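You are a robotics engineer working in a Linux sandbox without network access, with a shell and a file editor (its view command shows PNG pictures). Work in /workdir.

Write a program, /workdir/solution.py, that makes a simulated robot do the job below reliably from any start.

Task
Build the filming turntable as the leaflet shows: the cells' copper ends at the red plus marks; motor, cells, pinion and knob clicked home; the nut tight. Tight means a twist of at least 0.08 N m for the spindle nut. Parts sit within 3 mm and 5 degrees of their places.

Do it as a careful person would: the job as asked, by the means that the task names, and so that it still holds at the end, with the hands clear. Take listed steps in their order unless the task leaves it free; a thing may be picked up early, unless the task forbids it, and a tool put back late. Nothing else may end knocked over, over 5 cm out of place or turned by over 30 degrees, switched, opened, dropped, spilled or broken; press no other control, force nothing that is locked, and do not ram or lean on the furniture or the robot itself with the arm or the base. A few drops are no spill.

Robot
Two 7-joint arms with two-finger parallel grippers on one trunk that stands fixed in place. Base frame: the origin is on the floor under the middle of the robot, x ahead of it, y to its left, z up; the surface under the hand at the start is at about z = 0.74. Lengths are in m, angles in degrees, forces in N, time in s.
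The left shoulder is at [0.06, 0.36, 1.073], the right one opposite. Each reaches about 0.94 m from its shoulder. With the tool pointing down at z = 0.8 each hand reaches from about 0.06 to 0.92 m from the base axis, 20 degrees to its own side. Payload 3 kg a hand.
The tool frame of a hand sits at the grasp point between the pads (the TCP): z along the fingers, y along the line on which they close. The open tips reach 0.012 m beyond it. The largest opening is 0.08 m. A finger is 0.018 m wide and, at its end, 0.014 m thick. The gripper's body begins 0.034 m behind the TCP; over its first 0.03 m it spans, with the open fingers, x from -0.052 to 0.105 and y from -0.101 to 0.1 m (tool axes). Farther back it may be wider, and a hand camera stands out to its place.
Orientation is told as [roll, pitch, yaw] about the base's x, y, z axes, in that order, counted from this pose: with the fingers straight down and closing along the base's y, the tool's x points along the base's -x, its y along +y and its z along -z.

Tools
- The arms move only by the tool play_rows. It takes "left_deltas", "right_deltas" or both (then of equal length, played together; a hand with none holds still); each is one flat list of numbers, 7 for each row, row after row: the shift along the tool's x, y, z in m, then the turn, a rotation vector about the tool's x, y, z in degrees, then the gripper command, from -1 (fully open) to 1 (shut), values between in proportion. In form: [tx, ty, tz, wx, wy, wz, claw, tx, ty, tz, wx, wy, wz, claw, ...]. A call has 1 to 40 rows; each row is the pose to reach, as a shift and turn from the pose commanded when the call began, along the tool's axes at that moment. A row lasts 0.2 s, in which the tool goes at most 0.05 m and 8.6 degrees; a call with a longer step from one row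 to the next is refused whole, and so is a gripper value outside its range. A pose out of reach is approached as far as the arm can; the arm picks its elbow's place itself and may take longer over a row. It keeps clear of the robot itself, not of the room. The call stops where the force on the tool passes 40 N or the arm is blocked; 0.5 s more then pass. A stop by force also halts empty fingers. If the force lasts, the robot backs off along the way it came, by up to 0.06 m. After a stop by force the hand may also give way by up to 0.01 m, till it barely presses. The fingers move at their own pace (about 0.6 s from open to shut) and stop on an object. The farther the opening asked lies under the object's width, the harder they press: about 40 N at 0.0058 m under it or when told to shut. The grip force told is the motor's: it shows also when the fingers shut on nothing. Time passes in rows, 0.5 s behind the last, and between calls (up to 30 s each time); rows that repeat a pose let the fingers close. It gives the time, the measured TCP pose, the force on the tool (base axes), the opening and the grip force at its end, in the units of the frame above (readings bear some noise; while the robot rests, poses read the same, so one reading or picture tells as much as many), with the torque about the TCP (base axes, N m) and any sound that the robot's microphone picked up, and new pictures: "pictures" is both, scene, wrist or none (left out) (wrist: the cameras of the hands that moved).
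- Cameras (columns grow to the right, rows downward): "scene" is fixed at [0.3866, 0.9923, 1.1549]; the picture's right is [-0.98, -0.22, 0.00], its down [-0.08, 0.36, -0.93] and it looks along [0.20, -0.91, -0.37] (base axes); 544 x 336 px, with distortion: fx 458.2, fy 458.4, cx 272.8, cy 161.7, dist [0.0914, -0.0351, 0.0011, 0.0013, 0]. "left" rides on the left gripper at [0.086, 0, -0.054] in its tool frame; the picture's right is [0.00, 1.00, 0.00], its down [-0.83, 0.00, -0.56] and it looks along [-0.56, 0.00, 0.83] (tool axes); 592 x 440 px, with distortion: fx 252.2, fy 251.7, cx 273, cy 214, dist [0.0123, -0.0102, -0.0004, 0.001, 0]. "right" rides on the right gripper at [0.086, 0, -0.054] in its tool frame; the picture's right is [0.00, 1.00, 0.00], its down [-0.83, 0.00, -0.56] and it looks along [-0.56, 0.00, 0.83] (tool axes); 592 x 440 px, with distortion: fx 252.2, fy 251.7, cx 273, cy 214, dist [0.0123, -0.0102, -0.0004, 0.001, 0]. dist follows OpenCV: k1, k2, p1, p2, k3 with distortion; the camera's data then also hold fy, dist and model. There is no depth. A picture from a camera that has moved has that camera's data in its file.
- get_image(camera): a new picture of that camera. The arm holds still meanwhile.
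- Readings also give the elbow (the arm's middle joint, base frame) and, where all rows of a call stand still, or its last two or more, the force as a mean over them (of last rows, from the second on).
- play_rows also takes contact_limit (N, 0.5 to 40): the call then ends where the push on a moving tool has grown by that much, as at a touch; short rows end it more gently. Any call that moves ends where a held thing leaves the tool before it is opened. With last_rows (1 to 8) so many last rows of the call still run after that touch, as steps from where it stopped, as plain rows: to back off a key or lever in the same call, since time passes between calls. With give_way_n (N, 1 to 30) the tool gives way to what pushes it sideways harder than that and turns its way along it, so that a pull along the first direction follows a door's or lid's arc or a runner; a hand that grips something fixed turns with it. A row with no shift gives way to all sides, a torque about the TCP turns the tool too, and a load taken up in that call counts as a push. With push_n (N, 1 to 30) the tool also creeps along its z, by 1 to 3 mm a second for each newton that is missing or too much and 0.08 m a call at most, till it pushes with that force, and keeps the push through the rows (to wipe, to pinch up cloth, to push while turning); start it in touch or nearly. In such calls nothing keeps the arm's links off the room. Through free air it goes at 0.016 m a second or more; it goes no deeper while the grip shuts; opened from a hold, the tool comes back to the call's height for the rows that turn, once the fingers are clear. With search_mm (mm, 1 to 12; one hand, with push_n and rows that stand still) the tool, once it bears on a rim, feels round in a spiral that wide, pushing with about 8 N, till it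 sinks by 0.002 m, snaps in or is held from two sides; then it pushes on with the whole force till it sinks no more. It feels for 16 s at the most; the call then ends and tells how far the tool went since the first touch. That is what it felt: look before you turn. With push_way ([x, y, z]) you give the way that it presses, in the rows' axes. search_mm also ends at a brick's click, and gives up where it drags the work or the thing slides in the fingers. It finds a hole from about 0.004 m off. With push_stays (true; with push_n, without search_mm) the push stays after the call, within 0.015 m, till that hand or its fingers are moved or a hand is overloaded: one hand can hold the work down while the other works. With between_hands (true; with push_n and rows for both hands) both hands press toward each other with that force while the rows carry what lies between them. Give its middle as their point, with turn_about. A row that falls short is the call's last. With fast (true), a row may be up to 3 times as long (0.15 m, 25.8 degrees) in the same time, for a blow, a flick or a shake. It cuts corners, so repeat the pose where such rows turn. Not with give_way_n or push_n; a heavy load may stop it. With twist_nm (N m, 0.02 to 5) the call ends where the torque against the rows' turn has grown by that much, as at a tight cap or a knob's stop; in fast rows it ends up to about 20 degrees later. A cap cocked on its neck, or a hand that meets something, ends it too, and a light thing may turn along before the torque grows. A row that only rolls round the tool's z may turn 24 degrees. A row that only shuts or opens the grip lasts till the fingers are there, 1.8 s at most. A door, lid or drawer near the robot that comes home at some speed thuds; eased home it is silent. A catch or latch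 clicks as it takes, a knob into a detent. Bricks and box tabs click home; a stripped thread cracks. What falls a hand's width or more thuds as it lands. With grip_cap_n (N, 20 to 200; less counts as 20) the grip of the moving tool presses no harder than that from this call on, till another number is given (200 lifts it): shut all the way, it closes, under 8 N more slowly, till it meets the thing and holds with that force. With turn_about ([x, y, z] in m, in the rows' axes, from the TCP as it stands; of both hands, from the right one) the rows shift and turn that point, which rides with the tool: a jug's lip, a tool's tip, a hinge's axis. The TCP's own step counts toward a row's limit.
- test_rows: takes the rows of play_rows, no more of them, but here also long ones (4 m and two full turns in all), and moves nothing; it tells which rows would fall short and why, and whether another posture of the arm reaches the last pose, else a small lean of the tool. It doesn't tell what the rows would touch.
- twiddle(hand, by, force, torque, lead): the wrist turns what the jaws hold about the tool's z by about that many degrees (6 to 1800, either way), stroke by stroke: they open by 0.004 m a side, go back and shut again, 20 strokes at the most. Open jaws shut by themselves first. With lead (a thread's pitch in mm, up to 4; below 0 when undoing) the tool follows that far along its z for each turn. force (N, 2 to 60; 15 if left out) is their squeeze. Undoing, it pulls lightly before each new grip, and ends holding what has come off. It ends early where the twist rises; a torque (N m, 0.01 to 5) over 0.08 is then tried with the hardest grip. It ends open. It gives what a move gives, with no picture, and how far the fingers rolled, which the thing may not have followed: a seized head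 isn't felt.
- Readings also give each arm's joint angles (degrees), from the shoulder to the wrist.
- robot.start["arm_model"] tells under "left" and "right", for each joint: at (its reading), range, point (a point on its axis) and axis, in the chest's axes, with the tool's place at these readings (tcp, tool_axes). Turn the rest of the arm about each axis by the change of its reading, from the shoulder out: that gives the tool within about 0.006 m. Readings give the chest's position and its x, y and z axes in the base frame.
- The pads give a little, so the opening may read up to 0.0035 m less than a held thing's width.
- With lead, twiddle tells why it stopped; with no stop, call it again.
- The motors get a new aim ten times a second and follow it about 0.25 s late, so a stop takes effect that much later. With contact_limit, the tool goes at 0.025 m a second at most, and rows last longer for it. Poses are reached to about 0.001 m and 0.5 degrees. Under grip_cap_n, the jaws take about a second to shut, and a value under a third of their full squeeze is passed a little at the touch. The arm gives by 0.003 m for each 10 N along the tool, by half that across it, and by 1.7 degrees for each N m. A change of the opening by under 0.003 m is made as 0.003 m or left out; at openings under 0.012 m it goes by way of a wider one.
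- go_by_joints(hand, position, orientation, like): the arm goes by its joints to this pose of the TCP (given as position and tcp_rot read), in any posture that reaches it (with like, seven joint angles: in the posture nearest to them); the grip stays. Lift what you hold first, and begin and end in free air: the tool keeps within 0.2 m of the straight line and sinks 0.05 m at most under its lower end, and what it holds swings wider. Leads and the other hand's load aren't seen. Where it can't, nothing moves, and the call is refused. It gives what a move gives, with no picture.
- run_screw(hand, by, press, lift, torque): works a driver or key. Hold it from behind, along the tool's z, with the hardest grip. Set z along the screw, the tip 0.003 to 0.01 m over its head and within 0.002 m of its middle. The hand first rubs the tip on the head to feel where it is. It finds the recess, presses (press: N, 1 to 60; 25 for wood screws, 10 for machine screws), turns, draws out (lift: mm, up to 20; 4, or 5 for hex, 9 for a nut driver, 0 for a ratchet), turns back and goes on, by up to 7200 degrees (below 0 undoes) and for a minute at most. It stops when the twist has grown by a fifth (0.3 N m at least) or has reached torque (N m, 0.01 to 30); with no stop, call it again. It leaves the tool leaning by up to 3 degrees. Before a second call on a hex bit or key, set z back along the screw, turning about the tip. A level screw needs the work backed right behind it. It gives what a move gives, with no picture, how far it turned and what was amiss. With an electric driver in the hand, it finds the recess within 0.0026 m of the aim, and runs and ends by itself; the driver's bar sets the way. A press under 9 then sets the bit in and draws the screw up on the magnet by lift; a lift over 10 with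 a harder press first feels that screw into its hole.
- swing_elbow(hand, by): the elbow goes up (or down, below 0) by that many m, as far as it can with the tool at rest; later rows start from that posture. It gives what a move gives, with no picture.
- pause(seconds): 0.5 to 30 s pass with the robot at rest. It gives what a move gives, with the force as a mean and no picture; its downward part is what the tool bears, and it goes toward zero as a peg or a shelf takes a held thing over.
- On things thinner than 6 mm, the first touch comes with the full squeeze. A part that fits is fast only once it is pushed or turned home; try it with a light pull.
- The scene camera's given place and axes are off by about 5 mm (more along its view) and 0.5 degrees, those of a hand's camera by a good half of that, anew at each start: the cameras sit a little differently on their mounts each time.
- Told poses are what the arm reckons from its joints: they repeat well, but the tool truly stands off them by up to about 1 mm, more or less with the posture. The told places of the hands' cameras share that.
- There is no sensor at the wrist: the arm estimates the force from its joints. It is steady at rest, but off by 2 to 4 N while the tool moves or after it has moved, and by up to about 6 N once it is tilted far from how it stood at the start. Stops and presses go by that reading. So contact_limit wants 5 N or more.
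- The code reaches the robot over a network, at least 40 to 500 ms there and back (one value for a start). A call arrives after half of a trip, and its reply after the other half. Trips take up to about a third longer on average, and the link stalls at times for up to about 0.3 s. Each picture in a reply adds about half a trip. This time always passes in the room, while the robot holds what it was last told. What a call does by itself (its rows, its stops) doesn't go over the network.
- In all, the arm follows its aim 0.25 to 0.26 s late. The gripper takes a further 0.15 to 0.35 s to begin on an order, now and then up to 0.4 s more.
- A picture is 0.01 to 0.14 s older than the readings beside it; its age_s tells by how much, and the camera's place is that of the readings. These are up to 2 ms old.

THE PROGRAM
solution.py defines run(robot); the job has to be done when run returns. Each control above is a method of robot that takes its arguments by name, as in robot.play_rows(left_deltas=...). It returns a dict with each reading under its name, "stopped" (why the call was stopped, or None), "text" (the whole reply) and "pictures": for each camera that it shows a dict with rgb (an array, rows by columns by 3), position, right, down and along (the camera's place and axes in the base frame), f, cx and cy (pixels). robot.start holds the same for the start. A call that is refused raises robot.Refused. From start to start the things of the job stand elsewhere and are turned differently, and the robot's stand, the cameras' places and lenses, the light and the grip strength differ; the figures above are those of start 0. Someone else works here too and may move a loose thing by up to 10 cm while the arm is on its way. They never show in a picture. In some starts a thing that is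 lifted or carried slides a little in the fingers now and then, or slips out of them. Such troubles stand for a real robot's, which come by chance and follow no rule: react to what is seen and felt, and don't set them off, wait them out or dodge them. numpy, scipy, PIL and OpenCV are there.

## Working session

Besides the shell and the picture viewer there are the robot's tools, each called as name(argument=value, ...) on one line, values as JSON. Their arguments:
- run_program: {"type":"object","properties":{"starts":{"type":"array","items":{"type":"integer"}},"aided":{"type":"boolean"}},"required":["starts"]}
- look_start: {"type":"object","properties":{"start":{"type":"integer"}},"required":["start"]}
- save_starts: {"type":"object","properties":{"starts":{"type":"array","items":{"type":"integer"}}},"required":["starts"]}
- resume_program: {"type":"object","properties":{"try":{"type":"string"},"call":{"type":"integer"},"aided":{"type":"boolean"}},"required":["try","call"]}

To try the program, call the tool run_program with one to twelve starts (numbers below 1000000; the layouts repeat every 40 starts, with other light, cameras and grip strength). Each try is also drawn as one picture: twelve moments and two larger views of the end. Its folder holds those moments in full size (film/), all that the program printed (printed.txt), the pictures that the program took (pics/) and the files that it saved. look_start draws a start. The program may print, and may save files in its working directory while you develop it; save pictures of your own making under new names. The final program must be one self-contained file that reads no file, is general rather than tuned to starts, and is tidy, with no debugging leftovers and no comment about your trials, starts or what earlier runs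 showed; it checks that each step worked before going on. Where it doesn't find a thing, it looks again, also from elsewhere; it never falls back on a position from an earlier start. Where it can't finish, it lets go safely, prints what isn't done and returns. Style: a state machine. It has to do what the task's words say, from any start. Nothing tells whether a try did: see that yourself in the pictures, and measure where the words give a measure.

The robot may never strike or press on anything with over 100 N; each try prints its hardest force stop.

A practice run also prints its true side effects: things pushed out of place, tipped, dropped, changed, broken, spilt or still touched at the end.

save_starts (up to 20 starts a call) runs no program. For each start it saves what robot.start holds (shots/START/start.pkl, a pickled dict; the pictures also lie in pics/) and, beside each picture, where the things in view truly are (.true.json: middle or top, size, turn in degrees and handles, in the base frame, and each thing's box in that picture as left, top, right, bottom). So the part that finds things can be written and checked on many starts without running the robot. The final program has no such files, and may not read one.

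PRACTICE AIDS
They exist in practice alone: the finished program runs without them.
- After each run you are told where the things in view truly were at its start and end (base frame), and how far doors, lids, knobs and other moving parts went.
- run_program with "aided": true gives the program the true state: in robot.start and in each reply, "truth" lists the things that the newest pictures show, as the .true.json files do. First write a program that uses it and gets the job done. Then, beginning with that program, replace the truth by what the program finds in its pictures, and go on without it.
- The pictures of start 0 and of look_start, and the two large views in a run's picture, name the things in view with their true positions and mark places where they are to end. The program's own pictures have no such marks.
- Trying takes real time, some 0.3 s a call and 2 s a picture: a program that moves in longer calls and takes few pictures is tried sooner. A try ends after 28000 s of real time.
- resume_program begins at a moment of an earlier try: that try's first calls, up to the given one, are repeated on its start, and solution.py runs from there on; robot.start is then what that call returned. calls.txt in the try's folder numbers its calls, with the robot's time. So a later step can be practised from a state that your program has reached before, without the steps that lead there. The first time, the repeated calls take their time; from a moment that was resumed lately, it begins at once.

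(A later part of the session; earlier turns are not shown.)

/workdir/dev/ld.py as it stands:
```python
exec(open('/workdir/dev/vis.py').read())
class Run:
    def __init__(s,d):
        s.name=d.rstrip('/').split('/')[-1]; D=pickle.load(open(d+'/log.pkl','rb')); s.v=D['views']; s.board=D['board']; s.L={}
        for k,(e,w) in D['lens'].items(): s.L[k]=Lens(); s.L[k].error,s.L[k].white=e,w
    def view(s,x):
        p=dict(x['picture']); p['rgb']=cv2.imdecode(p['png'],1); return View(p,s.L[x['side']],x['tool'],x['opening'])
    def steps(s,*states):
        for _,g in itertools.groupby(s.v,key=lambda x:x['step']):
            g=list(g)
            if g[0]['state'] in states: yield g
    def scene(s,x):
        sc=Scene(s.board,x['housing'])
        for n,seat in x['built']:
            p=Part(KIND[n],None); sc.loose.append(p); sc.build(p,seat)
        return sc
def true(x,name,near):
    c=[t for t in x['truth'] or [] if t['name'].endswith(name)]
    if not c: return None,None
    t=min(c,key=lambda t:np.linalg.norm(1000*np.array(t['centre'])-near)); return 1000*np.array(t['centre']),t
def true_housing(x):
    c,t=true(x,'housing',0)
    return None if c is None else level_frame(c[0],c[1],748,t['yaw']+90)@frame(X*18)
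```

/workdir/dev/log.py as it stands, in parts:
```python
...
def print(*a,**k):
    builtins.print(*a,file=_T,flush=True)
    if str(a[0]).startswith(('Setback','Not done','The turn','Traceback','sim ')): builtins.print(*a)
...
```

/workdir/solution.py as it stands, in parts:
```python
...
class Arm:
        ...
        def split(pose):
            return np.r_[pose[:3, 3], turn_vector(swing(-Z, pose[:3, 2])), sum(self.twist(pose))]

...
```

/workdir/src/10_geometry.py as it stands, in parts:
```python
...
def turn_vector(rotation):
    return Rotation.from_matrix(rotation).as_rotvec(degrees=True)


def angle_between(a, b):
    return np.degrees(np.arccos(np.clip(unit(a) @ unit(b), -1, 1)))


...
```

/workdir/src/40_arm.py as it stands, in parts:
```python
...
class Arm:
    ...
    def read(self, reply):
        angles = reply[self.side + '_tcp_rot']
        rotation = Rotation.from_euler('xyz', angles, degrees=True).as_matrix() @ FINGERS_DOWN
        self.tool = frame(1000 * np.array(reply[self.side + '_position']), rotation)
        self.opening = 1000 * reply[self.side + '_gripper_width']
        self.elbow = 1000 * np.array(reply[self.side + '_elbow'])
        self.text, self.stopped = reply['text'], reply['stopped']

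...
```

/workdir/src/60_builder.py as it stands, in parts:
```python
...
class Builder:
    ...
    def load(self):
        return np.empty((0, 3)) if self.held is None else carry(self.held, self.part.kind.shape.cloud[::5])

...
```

```bash
cd /workdir && ls runs | tail -20; ls runs/023_start65; sed -n 1,45p runs/023_start65/trace.txt | cut -c1-230; echo ......; sed -n 1,50p runs/023_start71/trace.txt | cut -c1-230
```

```text
018_start14
018_start31
018_start39
019_start32
019_start8
020_start32
020_start8
021_start0
021_start12
021_start32
021_start8
022_start8
023_start40
023_start47
023_start49
023_start54
023_start65
023_start71
023_start78
023_start79
calls.txt
film
film.png
log.pkl
pics
printed.txt
solution.py
trace.txt
       swing right [ 269. -181. 1248.]  ['right hand out of reach, approached as far as the arm can: row 1']
       swing right [ 299. -220. 1245.]  ['right hand out of reach, approached as far as the arm can: row 1']
       swing left [ 285.  246. 1281.]  ['left hand out of reach, approached as far as the arm can: row 1']
       swing left [ 288.  253. 1281.]  ['left hand out of reach, approached as far as the arm can: row 1']
  60 c40 SURVEY  H [624.9  44.1 747.8] yaw -0.1 board [654.4  43.8] pla[649 395] pli[ 679 -131] lar[ 698 -259] cel[475 253] cel[568 164] sma[474 -83] rol[780  97] rol[794 198] rol[771   8] pin[ 620 -105] nut[ 693 -328] mot[ 510 -1
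        errors pla 4 pli 1 lar 1 cel 3 cel 2 sma 1 rol 2 rol 2 rol 1 pin 0 nut 1 mot 1 kno 1
  74 c44 LOCATE motor [ 510.1 -179.9  759.9] tilt 0 yaw 0  err [ 0.1 -0.9 -1.1] true tilt 0 yaw -9.0
       swing left [ -72.  436. 1362.]  ['left hand out of reach, approached as far as the arm can: row 1']
  83 c47 PLAN motor right cost 2.3 lean 0/0 seat w 27 in hand [0.  0.  7.5]
       {'contact_limit': 6}  F [-1.5  0.   2. ] w 36.0 
  93 c53 PICK motor held [-0.1  0.   6.7] pitch -0.2 w 26.8 true [-0.4  1.   6.4]
       swing right [ 296. -199. 1232.]  ['right hand out of reach, approached as far as the arm can: row 1']
 104 c60 ALIGN motor held [-0.1  0.   6.7] pitch -0.2 w 26.8 true [-1.1  0.5  6.6] H [625.1  44.8 748. ] yaw -0.0 q 0.35 true [625.  45.] 0.0 REL [ 0.9 -0.4  0.2] tilt 0
       {'contact_limit': 6}  rise 4.6 F [-1.   0.1  2.5] w 26.8 touch
 106 c61 INSERT motor 
       {'push_n': 9}  rise 4.5 F [-3.4 -1.3  8. ] w 26.8 
       {'push_n': 17}  rise 3.6 F [-7.6 -5.1 15.8] w 26.8 
       {'push_n': 24}  rise 0.3 F [-10.2  -7.7  21.5] w 26.4 
       {'push_n': 29}  rise -1.0 F [-1.7 -0.8  3.1] w 26.4 the force on the tool passed its limit at 40 N (the readings are from after the stop)
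 115 c65 PRESS motor 
       {}  F [-1.3 -0.5 -1. ] w 32.4 the held thing left the tool
 118 c67 CHECK motor MISHAP at [626.7  -7.7 797.9] elbow [ 296.2 -222.  1252. ]
Setback: the right hand did not get there: stopped in row 2 (right hand): the held thing left the tool; the commanded pose is now the measured one
 119 c68 RECOVER motor 
       swing right [ -74. -406. 1367.]  ['right hand out of reach, approached as far as the arm can: row 1']
 142 c87 SURVEY motor H [624.9  44.4 747.9] yaw 0.3 board [654.4  43.8] pla[648 395] pli[ 681 -131] lar[ 699 -259] cel[570 163] cel[475 253] sma[475 -83] rol[781  97] rol[771   8] rol[794 199] pin[ 619 -106] nut[ 693 -327] kno[ 52
        errors pla 4 pli 2 lar 1 cel 5 cel 3 sma 1 rol 1 rol 1 rol 1 pin 1 nut 1 kno 1
Setback: no motor in sight
       swing left [ -75.  406. 1367.]  
 169 c105 SURVEY motor H [625.3  44.6 747.5] yaw 0.2 board [654.4  43.8] pla[649 395] pli[ 680 -131] lar[ 698 -259] cel[568 164] cel[475 253] sma[475 -83] rol[782  98] rol[772   9] rol[793 199] pin[ 620 -106] nut[ 693 -327] kno[ 5
        errors pla 4 pli 2 lar 1 cel 2 cel 3 sma 1 rol 2 rol 2 rol 1 pin 1 nut 1 kno 1
Setback: no motor in sight
       swing right [ -70. -441. 1361.]  
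 195 c123 SURVEY motor H [624.9  44.3 747.9] yaw 0.2 board [654.4  43.8] pla[649 395] pli[ 680 -131] lar[ 699 -259] cel[476 253] cel[568 163] sma[474 -83] rol[781  97] rol[771   9] rol[793 199] pin[ 621 -105] nut[ 693 -328] kno[ 5
        errors pla 4 pli 1 lar 1 cel 2 cel 3 sma 2 rol 1 rol 1 rol 1 pin 1 nut 1 kno 1
Setback: no motor in sight
       swing left [ -75.  359. 1370.]  
 222 c141 SURVEY motor H [625.1  44.6 747.8] yaw 0.2 board [654.4  43.8] pla[649 396] pli[ 680 -131] lar[ 698 -259] cel[568 162] cel[475 253] sma[475 -83] rol[771   9] rol[781  97] rol[794 199] pin[ 619 -106] nut[ 693 -328] kno[ 5
        errors pla 4 pli 1 lar 1 cel 3 cel 3 sma 1 rol 1 rol 1 rol 1 pin 2 nut 1 kno 1
Setback: no motor in sight
       {}  F [-0.5 -0.1 -0.1] w 79.6 the arm was blocked
       swing right [ -22. -452. 1375.]  
 239 c151 SURVEY motor MISHAP at [ 427.  -314.1 1073.3] elbow [ -22.1 -452.1 1375.1]
Setback: the right hand did not get there: stopped in row 8 (right hand): the arm was blocked; the commanded pose is now the measured one
 240 c152 RECOVER motor 
......
       swing right [ 315. -179. 1167.]  ['right hand out of reach, approached as far as the arm can: row 1']
       swing right [ -75. -379. 1370.]  ['right hand out of reach, approached as far as the arm can: row 1']
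       swing left [ 307.  278. 1271.]  ['left hand out of reach, approached as far as the arm can: row 1']
  72 c39 SURVEY  H [675.4  96.3 747.9] yaw -0.3 board [704.7  96. ] pla[737 475] pli[760 -51] lar[ 681 -131] cel[645 262] cel[559 341] sma[545 -86] rol[735 308] rol[800 165] rol[850 274] pin[670 -55] nut[ 807 -205] mot[ 553 -160] 
        errors pla 3 pli 3 lar 2 cel 2 cel 6 sma 3 rol 1 rol 1 rol 2 pin 2 nut 1 mot 1 kno 8
  86 c43 LOCATE motor [ 553.6 -157.7  760.5] tilt 0 yaw 0  err [ 0.6  1.3 -0.5] true tilt 0 yaw 37.0
       swing left [ -71.  439. 1361.]  ['left hand out of reach, approached as far as the arm can: row 1']
  97 c46 PLAN motor right cost 3.3 lean 0/0 seat w 27 in hand [0.  0.  7.5]
       {'contact_limit': 6}  F [ 1.1 -0.4  0.5] w 36.0 
 109 c52 PICK motor held [0.4 0.  7.4] pitch -0.1 w 26.4 true [0.1 0.7 7.7]
       swing right [ 318. -208. 1203.]  ['right hand out of reach, approached as far as the arm can: row 1']
 121 c59 ALIGN motor held [0.4 0.  7.4] pitch -0.1 w 26.4 true [0.1 0.4 7. ] H [675.3  94.4 748.1] yaw 0.2 q 0.31 true [675.  95.] 0.0 REL [-0.2  0.3  0.5] tilt 0
       {'contact_limit': 6}  rise 4.2 F [0.2 0.2 0.1] w 26.4 touch
 124 c60 INSERT motor 
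       {'push_n': 9}  rise 1.1 F [-2.1 -1.3  7.4] w 26.4 
       {'push_n': 17}  rise -1.2 F [-5.5 -3.7 14.7] w 26.4 
       {'push_n': 24}  rise -2.3 F [-5.8 -3.3 18.6] w 26.4 the force on the tool passed its limit at 40 N (the readings are from after the stop)
       {'push_n': 29}  rise -2.4 F [-11.4  -6.2  30.6] w 26.4 
 136 c64 PRESS motor 
Setback: the motor is not fast
 146 c70 CHECK motor  H [676.8  95.2 748.1] yaw 0.6 q 0.35 true [677.  96.] 0.0 | off [0.3 0.  1.2] ang 2.4 q 0.44 true off [-0.4  0.8  0.9] tilt 0
 162 c77 LOCATE motor [677.7  45.8 767.7] tilt 0 yaw 0  err [ 0.7  1.8 -0.3] true tilt 0 yaw 112.0
 162 c77 PLAN motor left cost 4.3 lean 0/0 seat w 27 in hand [0.  0.  7.5]
       {'contact_limit': 6}  F [1.3 0.6 0.7] w 35.4 
       {'contact_limit': 6}  F [1.9 0.6 0.1] w 35.4 
 178 c84 PICK motor held [-0.4  0.   7. ] pitch -0.2 w 26.4 true [-2.1 -0.7  7.4]
       {'push_n': 9}  rise 0.1 F [-2.1  2.8  8.6] w 26.4 
       {'push_n': 17}  rise -0.6 F [-5.1  4.4 16. ] w 26.4 
       {'push_n': 24}  rise -1.9 F [-4.5  4.5 22.6] w 26.4 
       {'push_n': 29}  rise -2.1 F [-7.1  6.  29.4] w 26.4 
 191 c88 PRESS motor 
Setback: the motor is not fast
 201 c94 CHECK motor  H [678.7  96.2 747.9] yaw 0.4 q 0.32 true [678.   95.3] 1.0 | off [0.6 0.1 1.6] ang 1.3 q 0.41 true off [-0.1 -1.2  1. ] tilt 0
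       swing left [ 322.  271. 1246.]  
 209 c99 LOCATE motor [679.5  44.2 767.3] tilt 0 yaw 0  err [ 0.5  1.2 -0.7] true tilt 0 yaw 108.0
 209 c99 PLAN motor left cost 4.3 lean 0/0 seat w 27 in hand [0.  0.  7.5]
       {'contact_limit': 6}  F [ 1.  -0.1  0.1] w 35.7 
       {'contact_limit': 6}  F [ 1.3 -0.4 -0.2] w 35.7 
 226 c106 PICK motor held [0.1 0.  7.5] pitch -0.3 w 26.4 true [-1.8 -0.5  6.9]
       {'push_n': 9}  rise 1.4 F [-3.3  2.4  8.6] w 26.4 
       {'push_n': 17}  rise 0.6 F [-8.3  4.  16.1] w 26.7 
       {'push_n': 24}  rise -1.2 F [-10.8   5.7  22.8] w 26.7  heard: snap
 233 c109 PRESS motor 
 243 c115 CHECK motor  H [679.6  96.2 748.2] yaw 0.6 q 0.32 true [679.   95.3] 1.0 | off [0.3 0.3 0.2] ang 1.4 q 0.45 true off [-0.1 -1.2 -0.2] tilt 0
 252 c119 LOCATE cell [647.5 261.1 758.8] tilt 90 yaw -90  err [ 0.5  1.1 -0.2] true tilt 6 yaw -90.0
 252 c119 PLAN cell left cost 4.8 lean 15/15 seat w 14 in hand [0.  0.  6.5]
       {'contact_limit': 6}  F [-0.5  0.9  1.1] w 21.9 
 266 c125 PICK cell held [0.2 0.  6.3] pitch 0.0 w 12.9 true [-1.2 -0.7  7.2]
 278 c131 ALIGN cell held [0.2 0.  6.3] pitch 0.0 w 12.9 true [-1.5 -0.1  7.4] H [680.   96.2 748.4] yaw 0.6 q 0.30 true [679.   95.3] 1.0 REL [ 0.5 -0.9 -0.6] tilt 6
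       {'contact_limit': 6}  rise 4.4 F [ 0.7  1.6 -0.4] w 12.9 touch
```

```bash
cd /workdir && cat dev/exp.py dev/ik.py; cat runs/023_start78/printed.txt | cut -c1-200 | head -40
```

```text
import pickle
np.set_printoptions(precision=1,suppress=True,linewidth=200)
class Lab:
    def __init__(s,robot,H):
        s.robot=robot; s.L=Arm(robot,'left'); s.R=Arm(robot,'right'); s.H=np.array([*H,748.0]); s.n=0
    def truth(s,arm=None,name=None,near=None):
        r=s.robot.get_image(camera=arm.side if arm else 'scene')
        s.T=r['truth']
        if arm:
            s.n+=1; pickle.dump(dict(picture=r['pictures'][arm.side],tool=arm.tool,opening=arm.opening,truth=r['truth'],side=arm.side),open(f'v{s.n:02d}.pkl','wb'))
        if name:
            c=[t for t in s.T if name in t['name']]
            if not c: return None
            if near is not None: c.sort(key=lambda t:np.linalg.norm(np.array(t['centre'])*1000-near))
            return np.array(c[0]['centre'])*1000,c[0]
    def tell(s,arm,name,near=None):
        r=s.truth(arm,name,near)
        print('   truth',name,None if r is None else (r[0]-s.H,'tilt',r[1]['tilt'],'yaw',r[1]['yaw']),[ (np.array(t['centre'])*1000-s.H+[18,0,0],t['yaw'],t['tilt']) for t in s.T if 'housing' in t['name']])
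    def say(s,arm,lab):
        extra=[l[:34] if l.startswith('stopped in row') and 'changed by as much' in l else l for l in arm.text.split('\n') if not l.startswith(('left joints','right joints','left_','right_','chest','time_s','pictures','truth','stops so far'))]
        print(lab,arm.tool[:3,3]-s.H,'F',arm.force,'w %.1f'%arm.opening,*extra)
    def pick(s,arm,name,guess,yaw,dz,width,opening=None,pitch=0,cap=200):
        c=np.array(guess,float)
        for i in range(4):
            R=hand_rotation(yaw,pitch)
            arm.travel(frame(c+Z*(dz+40),R),opening=opening or width+16)
            r=s.truth(arm,name,c) or s.truth(None,name,c)
            moved=np.linalg.norm(r[0]-c); c=r[0]
            if moved<3: break
        arm.move(frame(c+Z*(dz+15),R)); arm.move(frame(c+Z*dz,R),step=4,contact_limit=8)
        arm.asked_opening=0; arm.play([arm.aim]*2,grip_cap_n=cap); arm.play([arm.aim]*4)
        s.say(arm,'grip '+name)
        arm.move(shifted(arm.aim,Z*40),step=10)
        r=s.truth(arm,name,c+Z*40)
        off=inverse(arm.tool)@np.r_[r[0],1]
        print('   in hand',off[:3],r[1]['tilt'],'w',arm.opening)
        return off[:3]
    def press(s,a,name,forces,near=None,**kw):
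        for n in forces:
            a.play([a.aim]*6,push_n=n,**kw); s.say(a,f'push {n}')
            if 'heard' in a.text: break
        s.tell(a,name,near)
    def leave(s,a,opening,name,near=None):
        a.set_opening(opening); s.say(a,'open')
        a.move(shifted(a.aim,Z*50),step=10); s.say(a,'up'); s.tell(a,name,near)
    def search(s,a,name,part,off,R,above,n,mm=3,near=None):
        seat=part-R@off
        a.travel(frame(seat+Z*(above+4),R),height=s.H[2]+110)
        a.move(frame(seat-Z*1,R),step=1,contact_limit=6); s.say(a,f'down z {a.tool[2,3]-seat[2]:.1f}')
        t=a.robot.pause(seconds=0.5)['time_s']
        r=a.call('play_rows',**{a.side+'_deltas':[0,0,0,0,0,0,1]*4},push_n=n,search_mm=mm,push_way=[float(v) for v in R.T@-Z]); a.forget_aim()
        s.say(a,f'search z {a.tool[2,3]-seat[2]:.1f} t {r["time_s"]-t:.1f}')
        s.tell(a,name,near)
    def housing(s,arm=None):
        c,t=s.truth(arm,'housing'); yaw=t['yaw']+90
        s.P=level_frame(c[0],c[1],748,yaw)@frame(X*18); s.yaw=yaw; s.H=s.P[:3,3]; return s.P
    def lower(s,a,name,part,off,R,above,near=None,height=110):
        seat=part-R@off
        a.travel(frame(seat+Z*(above+4),R),height=s.H[2]+height)
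        a.move(frame(seat-Z*2,R),step=1,contact_limit=6); s.say(a,f'down z {a.tool[2,3]-seat[2]:.1f}')
        s.tell(a,name,near)
        return a.tool[2,3]-seat[2]
exec(open('/workdir/dev/ld.py').read())
class Model:
    def __init__(s,start,side):
        m=start['arm_model'][side]; s.at=np.array(m['at']); s.axis=np.array(m['axis']); s.point=1000*(np.array(m['point'])+start['chest position'])
        s.tool=frame(1000*(np.array(m['tcp'])+start['chest position']),np.array(m['tool_axes']).T); s.range=np.array(m['range'])
    def fk(s,q):
        T=np.eye(4); P=[];A=[]
        for a,p,d in zip(s.axis,s.point,q-s.at):
            P.append(carry(T,p)); A.append(T[:3,:3]@a); R=turn(unit(a)*d); T=T@frame(p-R@p,R)
        return T@s.tool,np.array(P),np.array(A)
    def step(s,q,goal,n=3):
        for _ in range(n):
            T,P,A=s.fk(q); J=np.vstack([np.cross(A,T[:3,3]-P).T/1000,A.T])
            e=np.r_[(goal[:3,3]-T[:3,3])/1000,np.radians(turn_vector(goal[:3,:3]@T[:3,:3].T))]
            q=q+np.degrees(J.T@np.linalg.solve(J@J.T+1e-5*np.eye(6),e))
        return q
Setback: no motor in sight
Setback: no motor in sight
Setback: that is the nut
Setback: no way to take the motor
Setback: the right hand did not get there: out of reach
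Setback: the right hand did not get there: out of reach
Setback: the right hand did not get there: out of reach
Setback: the right hand did not get there: out of reach
Setback: the right hand did not get there: out of reach
Setback: the right hand did not get there: out of reach
Setback: the right hand did not get there: out of reach
Setback: the right hand did not get there: out of reach
Setback: the right hand did not get there: out of reach
Setback: the right hand did not get there: out of reach
Setback: the right hand did not get there: out of reach
Setback: the right hand did not get there: out of reach
Not done: motor, cell, pinion, small gear, large gear, roller, knob, platter, nut, plinth
sim 170 s, cpu 31 s, rss 351 MB, elbow out [189, 270]
```

```bash
cd /workdir && sed -n 58,68p runs/023_start65/calls.txt | cut -c1-260; echo; sed -n 58,66p runs/023_start71/calls.txt | cut -c1-260; cat > tmp/pushes.py <<'E'
exec(open('/workdir/dev/ld.py').read())
import glob
for d in sorted(glob.glob('/workdir/runs/023_*')):
    C=pickle.load(open(d+'/log.pkl','rb'))['calls']
    for i,c in enumerate(C):
        if 'push_n' in c[2] and c[11]=='PRESS' and c[2]['push_n']>=17:
            sh=np.array([60,360 if c[0]=='left' else -360,1073]); o=c[4][:3,3]-sh; o[2]=0; r=np.linalg.norm(o); o/=r; t=np.cross(Z,o)
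            print(d[-7:],c[0],c[2]['push_n'],'r %.0f'%r,'lean %.0f'%angle_between(c[4][:3,2],-Z),'F out/tan/z',np.array([c[9]@o,c[9]@t,c[9][2]]).round(1),'T',np.array([np.array(c[10])@o,np.array(c[10])@t]).round(2), 'rot',(turn_vector(c[4][:3,:3]@C[i-1][4][:3,:3].T)@np.array([o,t]).T).round(1),'dx',((c[4]-C[i-1][4])[:3,3]@np.array([o,t,Z]).T).round(1),(c[8] or '')[:20])
E
python3 tmp/pushes.py | head -70
```

```text
58 101.7 s play_rows
59 101.8 s get_image
60 103.7 s play_rows
61 105.7 s play_rows
62 107.9 s play_rows
63 110.1 s play_rows
64 112.3 s play_rows
65 115.0 s play_rows
66 116.6 s play_rows
67 117.6 s play_rows
68 118.8 s play_rows

58 119.2 s get_image
59 121.4 s play_rows
60 123.5 s play_rows
61 126.0 s play_rows
62 128.5 s play_rows
63 130.0 s play_rows
64 135.9 s play_rows
65 139.1 s play_rows
66 140.8 s play_rows
start40 left 17 r 689 lean 1 F out/tan/z [-5.5  3.  16.2] T [-0.06  0.21] rot [0.  0.1] dx [ 0.1  0.  -1.1] 
start40 left 17 r 619 lean 15 F out/tan/z [-10.5  -2.4  14.1] T [-0.22  0.  ] rot [-0.1 -0.1] dx [-1.  -0.5 -5.4] 
start40 right 17 r 736 lean 6 F out/tan/z [-8.7 -0.  15.5] T [-0.03  0.06] rot [-0.  -0.2] dx [ 0.5  0.2 -1.1] 
start40 right 24 r 736 lean 6 F out/tan/z [-11.3  -0.2  22.9] T [-0.07  0.15] rot [-0.  -0.1] dx [ 0.3  0.1 -0.5] 
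start40 right 29 r 736 lean 6 F out/tan/z [-12.6  -0.1  28.9] T [-0.14  0.27] rot [-0.   0.3] dx [ 0.   0.  -0.4] 
start40 right 17 r 683 lean 0 F out/tan/z [-5.6 -0.1 16.6] T [-0.17  0.08] rot [0. 0.] dx [ 0.1  0.1 -0.2] 
start40 right 24 r 683 lean 0 F out/tan/z [-9.1 -0.2 22.8] T [-0.2   0.11] rot [ 0.  -0.1] dx [-0.3 -0.  -1.4] 
start47 right 17 r 641 lean 0 F out/tan/z [-9.7 -1.8 16.1] T [ 0.33 -0.15] rot [0. 0.] dx [ 0.1  0.  -0.2] 
start47 right 24 r 641 lean 0 F out/tan/z [-11.2  -2.2  22. ] T [ 0.37 -0.11] rot [ 0.1 -0.2] dx [ 0.5  0.4 -1.9] 
start47 right 17 r 642 lean 0 F out/tan/z [-8.8 -2.  16.2] T [-0.07 -0.1 ] rot [ 0.1 -0.1] dx [ 0.6  0.  -0.5] 
start47 right 24 r 642 lean 0 F out/tan/z [-8.8 -1.5 21.6] T [ 0.04 -0.14] rot [-0.  -0.1] dx [ 0.3  0.5 -3.8] 
start47 right 17 r 581 lean 24 F out/tan/z [-8.6 -2.5 16.5] T [ 0.05 -0.01] rot [0. 0.] dx [ 0.1 -0.1 -0.3] 
start47 right 24 r 581 lean 24 F out/tan/z [-11.   -2.   22.5] T [ 0.04 -0.03] rot [ 0.1 -0.1] dx [ 0.2 -0.4 -2. ] 
start49 right 17 r 666 lean 0 F out/tan/z [-8.2  0.4 16. ] T [-0.2 -0.1] rot [-0.1 -0.1] dx [ 0.1 -0.  -0.2] 
start49 right 24 r 666 lean 0 F out/tan/z [-11.3   0.1  21.8] T [0.03 0.09] rot [0.1 0. ] dx [ 0.1  0.2 -2.4] 
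start49 left 17 r 769 lean 10 F out/tan/z [-8.7 -5.1 15.3] T [0.3 0. ] rot [0. 0.] dx [-0.1  0.2 -2. ] 
start49 right 17 r 667 lean 0 F out/tan/z [-8.7 -0.9 16. ] T [-0.08  0.02] rot [-0.1 -0.1] dx [ 0.1  0.1 -0.2] 
start49 right 24 r 667 lean 0 F out/tan/z [-12.5  -0.4  22.8] T [-0.12 -0.05] rot [ 0.1 -0.1] dx [ 0.2  0.2 -1.9] 
start49 right 17 r 593 lean 0 F out/tan/z [-6.5 -0.2 16.2] T [-0.18  0.01] rot [0. 0.] dx [ 0.2 -0.  -1. ] 
start54 right 17 r 643 lean 1 F out/tan/z [-7.4  2.5 15.8] T [-0.11  0.16] rot [ 0.1 -0.1] dx [ 0.2  0.1 -0.2] 
start54 right 24 r 643 lean 0 F out/tan/z [-9.1  2.6 22. ] T [-0.08  0.33] rot [-0.3  0.3] dx [ 0.2  0.7 -2.7] 
start54 right 17 r 643 lean 1 F out/tan/z [-5.4  0.9 15.9] T [-0.05  0.15] rot [-0.  -0.1] dx [ 0.2  0.4 -0.6] 
start54 right 24 r 643 lean 1 F out/tan/z [-6.1  1.6 21.3] T [0.15 0.35] rot [0.2 0. ] dx [ 0.2  0.2 -3.4] 
start54 right 17 r 580 lean 0 F out/tan/z [-4.4 -1.7 16.5] T [0.19 0.31] rot [ 0.1 -0.1] dx [ 0.1 -0.1 -0.2] 
start54 right 24 r 580 lean 0 F out/tan/z [-7.5 -0.4 22.5] T [0.06 0.24] rot [-0.  -0.2] dx [ 0.2 -0.1 -1.8] 
start65 right 17 r 666 lean 0 F out/tan/z [-9.1 -0.3 15.8] T [-0.02 -0.03] rot [-0.1  0. ] dx [-0.6 -0.1 -0.9] 
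start65 right 24 r 666 lean 0 F out/tan/z [-12.7  -1.1  21.5] T [-0.06  0.11] rot [0.1 0.1] dx [-0.2 -0.3 -3.3] 
start65 right 29 r 666 lean 0 F out/tan/z [-1.9  0.2  3.1] T [-0.01 -0.02] rot [-0.2 -0.2] dx [ 0.6  0.8 -1.3] stopped in row 11 (r
start71 right 17 r 736 lean 0 F out/tan/z [-6.6 -0.1 14.7] T [0.22 0.06] rot [ 0.1 -0.1] dx [ 0.7  0.3 -2.3] 
start71 right 24 r 737 lean 0 F out/tan/z [-6.7  0.4 18.6] T [-0.08 -0.09] rot [ 0.3 -0.2] dx [ 0.7 -0.2 -1.1] stopped in row 4 (ri
start71 right 29 r 739 lean 0 F out/tan/z [-12.9   1.1  30.6] T [0.05 0.03] rot [0.2 0. ] dx [ 1.9  0.5 -0.1] 
start71 left 17 r 694 lean 0 F out/tan/z [-6.5  1.6 16. ] T [-0.11  0.5 ] rot [ 0.1 -0.1] dx [ 0.  -0.2 -0.7] 
start71 left 24 r 695 lean 0 F out/tan/z [-6.   2.  22.6] T [-0.1   0.78] rot [0.  0.2] dx [ 1.4 -0.2 -1.3] 
start71 left 29 r 695 lean 0 F out/tan/z [-9.1  2.1 29.4] T [-0.1  0.7] rot [0. 0.] dx [ 0.5  0.4 -0.2] 
start71 left 17 r 696 lean 0 F out/tan/z [-9.2 -0.2 16.1] T [-0.13  0.35] rot [-0. -0.] dx [ 0.3 -0.1 -0.8] 
start71 left 24 r 696 lean 0 F out/tan/z [-12.2   0.2  22.8] T [-0.18  0.39] rot [ 0.  -0.1] dx [-0.2  0.2 -1.8] 
start71 right 17 r 741 lean 0 F out/tan/z [-5.6  0.7 15.4] T [ 0.14 -0.06] rot [ 0.  -0.1] dx [-0.1  0.1 -1.1] 
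start71 right 17 r 683 lean 0 F out/tan/z [-8.4  0.4 16.5] T [ 0.01 -0.29] rot [ 0.1 -0.1] dx [ 0.1  0.1 -0.1] 
start71 right 24 r 683 lean 0 F out/tan/z [-12.    0.2  23. ] T [ 0.11 -0.26] rot [-0.1 -0.1] dx [-0.1  0.1 -1. ] 
start79 right 17 r 708 lean 0 F out/tan/z [-5.3  1.1 15.5] T [-0.01  0.06] rot [0. 0.] dx [-0.3 -0.2 -1.2] 
start79 right 17 r 709 lean 0 F out/tan/z [-6.  -3.5 15. ] T [0.2  0.08] rot [ 0.  -0.2] dx [ 0.4  0.3 -2.4] 
start79 right 17 r 636 lean 0 F out/tan/z [-7.5 -0.8 15.8] T [0.18 0.09] rot [-0.1 -0.1] dx [-0.4 -0.3 -0.6] 
```

```bash
cd /workdir && cp -r src tmp/src_023 && cat > tmp/presslab.py <<'E'
import numpy as np
from scipy.spatial.transform import Rotation
np.set_printoptions(precision=1,suppress=True,linewidth=200)
S='right'
def state(r):
    p=1000*np.array(r[S+'_position']); R=Rotation.from_euler('xyz',r[S+'_tcp_rot'],degrees=True).as_matrix()@np.diag([-1.,1,-1])
    return p,R
def say(lab,r):
    p,R=state(r); o=p-[60,-360,0]; o[2]=0; o/=np.linalg.norm(o); t=np.cross([0,0,1],o); F=np.array(r.get(S+'_mean force') or r[S+'_ft_force'])
    ex=[l[:150] for l in r['text'].split('\n') if l.startswith(('heard','stopped')) or 'went' in l or 'gave' in l]
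    print(lab,'t %.1f'%r['time_s'],p,np.array(r[S+'_tcp_rot']),'F',np.array([F@o,F@t,F[2]]),'T',np.array(r[S+'_torque']).round(2).tolist(),'w %.1f g %.0f'%(1000*r[S+'_gripper_width'],r[S+'_grasp_force']),*ex)
    return o
def still(robot,n,claw=1,**kw):
    return robot.play_rows(**{S+'_deltas':[0,0,0,0,0,0,claw]*n},**kw)
def motor(robot):
    r=robot.get_image(camera=S); print([(t['name'][-8:],t['centre'],t['tilt']) for t in r.get('truth') or [] if t['name'].endswith(('motor','housing'))])
E
cat tmp/presslab.py > solution.py; cat >> solution.py <<'E'
def run(robot):
    r=robot.start; say('start',r)
    for n in (9,17,24):
        p,R=state(r)
        r=still(robot,8,push_n=n,push_way=list(map(float,-R[2])),give_way_n=2); say(n,r)
        if 'heard' in r['text']: break
    motor(robot)
E
```

```text
(no output)
```

resume_program(try="023_start71", call=60, aided=true)

```text
start 71: the program ran to its end; ended at 132 s after 4 calls; force stops 0; side effects: tt housing is still touched; tt motor is still touched; picture: runs/024_start71/film.png
truly, at the start (base frame, m): small gear middle [0.544, -0.085, 0.754], turned -31.0 degrees; large gear middle [0.68, -0.13, 0.762], turned -90.0 degrees; orange roller middle [0.8, 0.164, 0.756], turned 106.0 degrees; orange roller middle [0.849, 0.273, 0.756], turned 11.0 degrees; orange roller middle [0.734, 0.307, 0.756], turned 44.0 degrees; black platter middle [0.735, 0.474, 0.759], turned 40.0 degrees; display plinth middle [0.759, -0.051, 0.764], turned 72.0 degrees; gear motor middle [0.553, -0.159, 0.761], turned 37.0 degrees; green cell middle [0.557, 0.337, 0.755], turned -92.0 degrees; green cell middle [0.645, 0.26, 0.759], turned -90.0 degrees; brass pinion middle [0.67, -0.055, 0.759],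 turned -90.0 degrees; speed knob middle [0.52, -0.276, 0.751], turned 95.0 degrees; spindle nut middle [0.807, -0.204, 0.754], turned 157.0 degrees; turntable housing middle [0.657, 0.095, 0.78], turned -90.0 degrees; blue kit board middle [0.705, 0.095, 0.753], turned -90.0 degrees
truly, at the end (base frame, m): small gear middle [0.544, -0.085, 0.754], turned -31.0 degrees; large gear middle [0.68, -0.13, 0.762], turned -90.0 degrees; orange roller middle [0.8, 0.164, 0.756], turned 106.0 degrees; orange roller middle [0.849, 0.273, 0.756], turned 11.0 degrees; orange roller middle [0.734, 0.307, 0.756], turned 44.0 degrees; black platter middle [0.735, 0.474, 0.759], turned 40.0 degrees; display plinth middle [0.759, -0.051, 0.764], turned 72.0 degrees; gear motor middle [0.675, 0.043, 0.767], turned 109.0 degrees; green cell middle [0.557, 0.337, 0.755], turned -92.0 degrees; green cell middle [0.645, 0.26, 0.759], turned -90.0 degrees; brass pinion middle [0.67, -0.055, 0.759], turned -90.0 degrees; speed knob middle [0.52, -0.276, 0.751], turned 95.0 degrees; spindle nut middle [0.807, -0.204, 0.754], turned 157.0 degrees; turntable housing middle [0.657, 0.095, 0.78], turned -90.0 degrees; blue kit board middle [0.705, 0.095, 0.753], turned -90.0 degrees; turntable leaflet middle [0.975, 0.095, 0.873], turned -90.0 degrees
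start t 123.5 [675.5  43.1 778.5] [-0.3  0.3 70.1] F [0.3 0.1 0.1] T [0.07, -0.05, -0.18] w 26.4 g 44 stopped in row 6 (right hand): the force on the tool changed by as much as was asked; the commanded pose now lies on the row's line, as far along as t
9 t 126.0 [675.8  43.3 775.5] [ 0.2  0.1 70. ] F [-1.  -0.   7.3] T [0.07, 0.02, -0.12] w 26.4 g 44
17 t 128.5 [675.9  43.5 773.2] [ 0.  -0.2 70. ] F [-1.2  0.3 14.2] T [0.05, -0.07, -0.11] w 26.4 g 44
24 t 131.0 [675.5  43.1 772.1] [ 0.  -0.3 69.9] F [-1.5  1.  21.5] T [0.08, 0.0, -0.18] w 26.4 g 44 heard: snap
[('ar motor', [0.675, 0.043, 0.767], 0), (' housing', [0.657, 0.095, 0.78], 0)]
```

```bash
cd /workdir && cat tmp/presslab.py > solution.py; cat >> solution.py <<'E'
def run(robot):
    r=robot.start; say('start',r); p,R=state(r)
    r=still(robot,8,push_n=9,push_way=list(map(float,-R[2])),give_way_n=2); say(9,r); motor(robot)
    r=still(robot,4,claw=0.15); say('open',r); motor(robot)
    r=robot.play_rows(right_deltas=[0,0,-0.012,0,0,0,0.15]*1+[0,0,-0.024,0,0,0,0.15]*2); say('up',r)
    r=still(robot,4,claw=0.75); say('narrow',r)
    rows=[]
    for k in range(1,16): rows+=[0,0,0.0015*k,0,0,0,0.75]
    r=robot.play_rows(right_deltas=rows,contact_limit=6); say('touch',r); motor(robot)
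    for n in (13,17,21,25,29):
        p,R=state(r)
        r=still(robot,8,claw=0.75,push_n=n,push_way=list(map(float,-R[2])),give_way_n=2); say(n,r)
        if 'heard' in r['text']: break
    motor(robot)
    r=robot.play_rows(right_deltas=[0,0,-0.002,0,0,0,0.75]*3); say('up2',r)
    r=robot.play_rows(right_deltas=[0,0,-0.002,0,0,0,0.75]*3); say('up2',r)
    r=robot.play_rows(right_deltas=[0,0,-0.012,0,0,0,0.75]*1+[0,0,-0.024,0,0,0,0.75]*2); say('up',r)
E
```

```text
(no output)
```

resume_program(try="023_start71", call=60, aided=true)

```text
start 71: the program ran to its end; ended at 149 s after 15 calls; force stops 0; side effects: none; picture: runs/025_start71/film.png
truly, at the start (base frame, m): small gear middle [0.544, -0.085, 0.754], turned -31.0 degrees; large gear middle [0.68, -0.13, 0.762], turned -90.0 degrees; orange roller middle [0.8, 0.164, 0.756], turned 106.0 degrees; orange roller middle [0.849, 0.273, 0.756], turned 11.0 degrees; orange roller middle [0.734, 0.307, 0.756], turned 44.0 degrees; black platter middle [0.735, 0.474, 0.759], turned 40.0 degrees; display plinth middle [0.759, -0.051, 0.764], turned 72.0 degrees; gear motor middle [0.553, -0.159, 0.761], turned 37.0 degrees; green cell middle [0.557, 0.337, 0.755], turned -92.0 degrees; green cell middle [0.645, 0.26, 0.759], turned -90.0 degrees; brass pinion middle [0.67, -0.055, 0.759], turned -90.0 degrees; speed knob middle [0.52, -0.276, 0.751], turned 95.0 degrees; spindle nut middle [0.807, -0.204, 0.754], turned 157.0 degrees; turntable housing middle [0.657, 0.095, 0.78], turned -90.0 degrees; blue kit board middle [0.705, 0.095, 0.753], turned -90.0 degrees
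truly, at the end (base frame, m): small gear middle [0.544, -0.085, 0.754], turned -31.0 degrees; large gear middle [0.68, -0.13, 0.762], turned -90.0 degrees; orange roller middle [0.8, 0.164, 0.756], turned 106.0 degrees; orange roller middle [0.849, 0.273, 0.756], turned 11.0 degrees; orange roller middle [0.734, 0.307, 0.756], turned 44.0 degrees; black platter middle [0.735, 0.474, 0.759], turned 40.0 degrees; display plinth middle [0.759, -0.051, 0.764], turned 72.0 degrees; gear motor middle [0.675, 0.043, 0.767], turned 108.0 degrees; green cell middle [0.557, 0.337, 0.755], turned -92.0 degrees; green cell middle [0.645, 0.26, 0.759], turned -90.0 degrees; brass pinion middle [0.67, -0.055, 0.759], turned -90.0 degrees; speed knob middle [0.52, -0.276, 0.751], turned 95.0 degrees; spindle nut middle [0.807, -0.204, 0.754], turned 157.0 degrees; turntable housing middle [0.657, 0.095, 0.78], turned -90.0 degrees; blue kit board middle [0.705, 0.095, 0.753], turned -90.0 degrees; turntable leaflet middle [0.975, 0.095, 0.873], turned -90.0 degrees
start t 123.5 [675.5  43.1 778.5] [-0.3  0.3 70.1] F [0.3 0.1 0.1] T [0.07, -0.05, -0.18] w 26.4 g 44 stopped in row 6 (right hand): the force on the tool changed by as much as was asked; the commanded pose now lies on the row's line, as far along as t
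9 t 126.0 [675.8  43.3 775.5] [ 0.2  0.1 70. ] F [-1.  -0.   7.3] T [0.07, 0.02, -0.12] w 26.4 g 44
[('ar motor', [0.675, 0.043, 0.768], 0), (' housing', [0.657, 0.095, 0.78], 0)]
open t 129.1 [675.8  43.2 775.7] [ 0.3  0.2 70.1] F [ 1.4 -0.   0.8] T [0.09, 0.06, -0.18] w 34.5 g 0
[('ar motor', [0.675, 0.043, 0.768], 0), (' housing', [0.657, 0.095, 0.78], 0)]
up t 131.1 [675.1  42.5 794.8] [ 0.4  0.2 70.1] F [ 0.7  0.6 -1.2] T [0.09, -0.03, 0.05] w 34.5 g 0
narrow t 133.2 [675.1  42.5 794.9] [ 0.4  0.2 70.1] F [ 0.6  0.6 -1.2] T [0.09, -0.03, 0.05] w 10.5 g 0
touch t 136.0 [675.1  42.7 784.4] [ 0.3  0.2 70.1] F [-0.3  0.6  1.7] T [0.19, -0.16, 0.02] w 10.5 g 0 stopped in row 10 (right hand): the force on the tool changed by as much as was asked; the commanded pose now lies on the row's line, as far along as 
[('ar motor', [0.675, 0.043, 0.768], 0), (' housing', [0.657, 0.095, 0.78], 0)]
13 t 139.0 [675.5  43.  784.1] [ 0.1 -0.1 70.1] F [-1.9  0.5 11.8] T [0.09, -0.11, -0.01] w 10.5 g 0
17 t 141.4 [675.4  43.  784. ] [ 0.  -0.2 70.1] F [-1.2  0.6 16.2] T [0.1, -0.12, 0.0] w 10.5 g 0
21 t 143.9 [675.4  42.8 783. ] [ 0.  -0.1 70.1] F [-2.1  1.2 20.3] T [0.07, -0.03, 0.03] w 10.5 g 0 heard: snap
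[('ar motor', [0.675, 0.043, 0.767], 0), (' housing', [0.657, 0.095, 0.78], 0)]
up2 t 145.9 [675.5  42.8 783. ] [ 0.  -0.1 70.1] F [-0.   0.7 17. ] T [0.09, -0.05, 0.04] w 10.5 g 0
up2 t 147.3 [675.4  42.8 783. ] [ 0.  -0.1 70.1] F [ 1.8  0.8 13.5] T [0.12, -0.09, 0.03] w 10.5 g 0
up t 148.8 [673.1  40.9 798.3] [ 0.4  0.4 70.1] F [ 1.2 -1.   0.9] T [0.24, -0.04, -0.07] w 10.5 g 0
```

```bash
cd /workdir && for s in 71 40 47 49 54 79; do echo "== $s"; awk '/LOCATE nut/{f=1} f' runs/023_start$s/trace.txt | grep -v "swing\|errors\|SURVEY\|no nut" | awk '/LOCATE plinth/{exit} {print}' | tail -n +5 | head -22 | cut -c1-200; done
```

```text
== 71
       {'contact_limit': 6}  rise 0.6 F [ 0.7 -0.8  2.6] w 24.9 touch
1105 c556 SET_DOWN nut 
1111 c560 LOCATE nut [599.8 -21.4 754.2] tilt 0 yaw 0  err [ 0.8 -1.4  0.2] true tilt 0 yaw -164.0
1118 c562 PLAN nut left cost 1.9 lean 0/0 seat w 26 in hand [0.  0.  7.5]
       {'contact_limit': 6}  F [ 1.9 -0.1  1.3] w 34.2 
1130 c568 PICK nut held [0.4 0.  7.3] pitch -0.0 w 24.9 true [-0.2 -1.5  7.8]
1141 c574 ALIGN nut held [0.4 0.  7.3] pitch -0.0 w 24.9 true [-0.7  0.4  7.4] H [679.5  97.  748.2] yaw 1.2 q 0.49 true [679.   96.3] 1.0 REL [ 0.4 -0.   0.1] tilt 1
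       {'contact_limit': 6}  rise 7.2 F [2.7 0.5 2.2] w 24.9 touch
1143 c575 INSERT nut 
       {'by': 1800.0}  rise 5.3 F [2.7 1.  1.3] w 39.3  fingers rolled: 990.0
1208 c576 SCREW nut 
       {'by': 1800.0}  rise 4.3 F [ 1.6 -0.5  1.2] w 40.2  fingers rolled: 900.0
1272 c577 SCREW nut 
       {'by': 1603.8246905852104}  rise 3.9 F [ 1.4 -0.2  1.1] w 38.1 the twist at the wrist rose to the torque asked for fingers rolled: 261.0
       {'by': -1800.0}  rise 6.4 F [ 1.  -0.5  1.7] w 39.3  fingers rolled: -920.0
Setback: the nut binds
1377 c579 SCREW nut 
1379 c580 RECOVER nut 
       {'contact_limit': 6}  rise -1.4 F [ 2.3 -0.2  4.4] w 39.6 
1400 c589 SET_DOWN nut 
Setback: the nut is not where it was
1406 c593 LOCATE nut [599.7 -19.9 753.1] tilt 0 yaw -160  err [ -78.3 -116.9  -58.9] true tilt 0 yaw -8.0
== 40
       {'contact_limit': 6}  rise -0.4 F [-2.4  1.1  2.6] w 24.6 touch
 913 c486 SET_DOWN nut 
 920 c490 LOCATE nut [579.6 -40.5 754.4] tilt 0 yaw 0  err [ 0.6 -0.5  0.4] true tilt 0 yaw 66.0
       {}  F [ 0.7 -0.3  1. ] w 79.8 the arm was blocked
 926 c493 PLAN nut MISHAP at [ 439.1 -288.8 1054.5] elbow [ -10.1 -388.9 1391. ]
Setback: the right hand did not get there: stopped in row 10 (right hand): the arm was blocked; the commanded pose is now the measured one
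 928 c494 RECOVER nut 
 960 c516 LOCATE nut [580.7 -39.9 754.4] tilt 0 yaw 0  err [1.7 0.1 0.4] true tilt 0 yaw 66.0
 960 c516 PLAN nut left cost 1.4 lean 0/0 seat w 26 in hand [0.  0.  7.5]
       {'contact_limit': 6}  F [-0.3  1.  -0.1] w 34.0 
       {'contact_limit': 6}  F [-0.3  0.8 -0.7] w 34.0 
 973 c524 PICK nut held [0.4 0.  7.6] pitch 0.2 w 24.6 true [-1.4 -1.7  8.9]
 983 c530 ALIGN nut held [0.4 0.  7.6] pitch 0.2 w 24.6 true [0.1 0.  7.7] H [676.8  98.5 747.7] yaw -0.2 q 0.50 true [675.  98.] 0.0 REL [-1.2 -1.1 -0.4] tilt 1
       {'contact_limit': 6}  rise 9.3 F [0.8 0.8 0.1] w 24.4 touch
       {'push_n': 9}  rise 7.4 F [-5.1  4.   7.7] w 24.4 
 987 c532 INSERT nut 
       {'by': 1800.0}  rise 3.2 F [-0.1  0.8 -0. ] w 38.4  fingers rolled: 1010.0
1050 c533 SCREW nut 
       {'by': 1284.1789595279843}  rise 1.1 F [-0.1  1.4 -0.3] w 38.4  fingers rolled: 900.0
1113 c534 SCREW nut 
       {'by': 679.3789595279777}  rise 0.2 F [ 0.3  1.2 -0.1] w 38.0 the twist at the wrist rose to the torque asked for fingers rolled: 235.0
1148 c535 SCREW nut 
== 47
 916 c515 ALIGN nut held [0.4 0.  6.8] pitch -0.2 w 24.8 true [-0.2 -0.   6.9] H [625.5  -5.2 748.4] yaw -1.6 q 0.51 true [626.  -5.] 0.0 REL [-0.1  0.3  0.2] tilt 1
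       {'contact_limit': 6}  rise 7.4 F [-0.9 -0.5  1.6] w 24.8 touch
 918 c516 INSERT nut 
       {'by': 1800.0}  rise 5.6 F [-0.7 -1.6 -1.3] w 39.1  fingers rolled: 1000.0
 980 c517 SCREW nut 
       {'by': 1800.0}  rise 2.9 F [-0.4 -1.6 -1.1] w 39.4  fingers rolled: 900.0
1042 c518 SCREW nut 
       {'by': 1182.6801299334657}  rise 1.2 F [-1.5 -0.8 -1.7] w 38.1 the twist at the wrist rose to the torque asked for fingers rolled: 235.0
1076 c519 SCREW nut 
       {'push_n': 9}  rise 1.1 F [-5.5 -3.8  9. ] w 24.8 
       {'push_n': 13, 'twist_nm': 0.22}  rise 0.8 F [-1.4 -1.5 -0.7] w 24.8 the torque grew by the amount asked
1082 c522 TIGHTEN nut 
1090 c529 CHECK nut  H [625.   -7.1 748.4] yaw -1.3 q 0.52 true [626.   -6.3] -1.0 | off [ 0.1  0.9 -0.4] ang 1.0 q 0.64 true off [ 1.   0.3 -0.2] tilt 0
== 49
 927 c506 PICK nut held [0.2 0.  8. ] pitch -0.1 w 24.9 true [0.5 0.7 7.3]
 938 c512 ALIGN nut held [0.2 0.  8. ] pitch -0.1 w 24.3 true [0.5 0.7 8.1] H [675.8 -54.1 748.4] yaw 0.2 q 0.51 true [676. -53.] 0.0 REL [-1.1 -0.4  0.2] tilt 0
       {'contact_limit': 6}  rise 7.8 F [ 0.3  0.  -1. ] w 24.0 touch
 940 c513 INSERT nut 
       {'by': 1800.0}  rise 4.0 F [ 0.1  0.1 -0.8] w 38.4  fingers rolled: 1060.0
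1005 c514 SCREW nut 
       {'by': 1505.6768924360513}  rise 1.6 F [ 0.1 -0.3 -1. ] w 38.4  fingers rolled: 900.0
1067 c515 SCREW nut 
       {'by': 814.4768924360252}  rise 1.9 F [-0.3 -0.6 -0.9] w 38.4 the twist at the wrist rose to the torque asked for fingers rolled: 184.0
1102 c516 SCREW nut 
       {'push_n': 9}  rise 1.9 F [-4.5 -2.9  8.6] w 24.0 
       {'push_n': 13, 'twist_nm': 0.22}  rise 1.4 F [ 0.3 -1.   0.5] w 24.0 the torque grew by the amount asked
1112 c519 TIGHTEN nut 
1119 c525 CHECK nut  H [675.3 -54.3 748.6] yaw 1.3 q 0.53 true [675. -54.] 0.0 | off [-0.2  0.7 -0.2] ang 0.4 q 0.67 true off [-0.3  0.7 -0.4] tilt 0
== 54
 929 c431 ALIGN nut held [0.1 0.  7. ] pitch 0.0 w 24.8 true [0.4 1.1 7. ] H [626.3  -4.2 748. ] yaw 0.3 q 0.46 true [625.   -4.7] 1.0 REL [-1.1 -0.1  0. ] tilt 0
       {'contact_limit': 6}  rise 8.0 F [ 1.5 -1.3 -0.4] w 24.1 touch
 932 c432 INSERT nut 
       {'by': 1800.0}  rise 4.2 F [1.9 0.2 1.1] w 38.4  fingers rolled: 1140.0
 997 c433 SCREW nut 
       {'by': 1559.7466411140742}  rise 2.1 F [ 0.8 -0.4  0.3] w 38.4  fingers rolled: 900.0
1060 c434 SCREW nut 
       {'by': 954.9466411140676}  rise 1.6 F [3.  0.6 0.2] w 37.9 the twist at the wrist rose to the torque asked for fingers rolled: 87.0
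1086 c435 SCREW nut 
       {'push_n': 9}  rise 1.6 F [-0.5 -1.9  8.6] w 24.6 
       {'push_n': 13, 'twist_nm': 0.22}  rise 1.5 F [0.6 1.3 1.8] w 24.8 the torque grew by the amount asked
1092 c438 TIGHTEN nut 
1100 c444 CHECK nut  H [625.6  -4.3 748.5] yaw 0.6 q 0.53 true [625.  -5.] 0.0 | off [ 1.1 -0.3 -0.2] ang 0.7 q 0.67 true off [-0.  -0.9 -0.3] tilt 0
== 79
       {'contact_limit': 6}  rise -0.5 F [0.  2.  0.4] w 24.8 touch
 732 c400 SET_DOWN nut 
 744 c406 LOCATE nut [620.4  20.2 754.7] tilt 0 yaw 0  err [0.4 0.2 0.7] true tilt 0 yaw -146.0
 744 c406 PLAN nut right cost 2.2 lean 0/0 seat w 26 in hand [0.  0.  7.5]
       {'contact_limit': 6}  F [-0.7  0.3  0.5] w 34.0 
       {'contact_limit': 6}  F [-0.2  0.3  1. ] w 34.0 
 759 c414 PICK nut held [0.2 0.  7.9] pitch -0.2 w 24.8 true [0.9 0.5 8. ]
 772 c421 ALIGN nut held [0.2 0.  7.9] pitch -0.2 w 24.8 true [ 1.3 -0.2  6.9] H [723.3 -54.1 748.2] yaw -4.0 q 0.54 true [724.  -53.6] -2.0 REL [-2.   0.5  1.2] tilt 0
       {'contact_limit': 6}  rise 6.3 F [ 1.3 -0.5  0.2] w 24.6 touch
 774 c422 INSERT nut 
       {'by': 1800.0}  rise 3.4 F [ 1.1  0.  -0.1] w 38.9  fingers rolled: 990.0
 838 c423 SCREW nut 
       {'by': 1335.7172033199276}  rise 0.1 F [-1.1 -0.3 -0.3] w 38.4  fingers rolled: 900.0
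 900 c424 SCREW nut 
       {'by': 385.317203319908}  rise 0.1 F [-1.  -0.5 -0.9] w 38.2 the twist at the wrist rose to the torque asked for fingers rolled: 235.0
 936 c425 SCREW nut 
       {'push_n': 9}  rise 0.1 F [-5.5 -2.9  8.6] w 24.6 
       {'push_n': 13, 'twist_nm': 0.22}  rise -0.0 F [-0.8 -0.2 -0.5] w 24.6 the torque grew by the amount asked
 942 c428 TIGHTEN nut 
 949 c434 CHECK nut  H [722.1 -54.7 748.4] yaw -2.2 q 0.53 true [722.  -54.6] -2.0 | off [-0.2  0.7  0.3] ang 0.3 q 0.63 true off [-0.2  0.8 -0.2] tilt 0
```

```bash
cd /workdir && cat tmp/presslab.py > solution.py; cat >> solution.py <<'E'
def run(robot):
    r=robot.start; say('start',r); p,R=state(r)
    r=still(robot,8,push_n=24,push_way=list(map(float,-R[2])),give_way_n=2); say(24,r); motor(robot)
    r=still(robot,5,give_way_n=3); say('relax',r)
    r=still(robot,5,give_way_n=3); say('relax',r)
    r=still(robot,4,claw=0.15); say('open',r); motor(robot)
    r=robot.play_rows(right_deltas=[0,0,-0.012,0,0,0,0.15]*1+[0,0,-0.024,0,0,0,0.15]*2); say('up',r)
    r=robot.play_rows(right_deltas=sum([[0,0,-0.03*k,0,0,0,0.15] for k in (1,2,3,4,4)],[])); say('up',r)
    for pos,like in (([0.4,-0.36,1.1],[0,-30,0,148,0,62,0]),([0.58,-0.36,1.03],[0,0,0,125,0,55,0]),([0.4,-0.36,1.1],[0,-30,0,148,0,62,0])):
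        r=robot.go_by_joints(hand='right',position=pos,orientation=[0,0,0],like=like); say('joints',r); print(r['right_joint angles'],r['right_elbow'],r['stopped'])
    print(r['text'])
E
```

```text
(no output)
```

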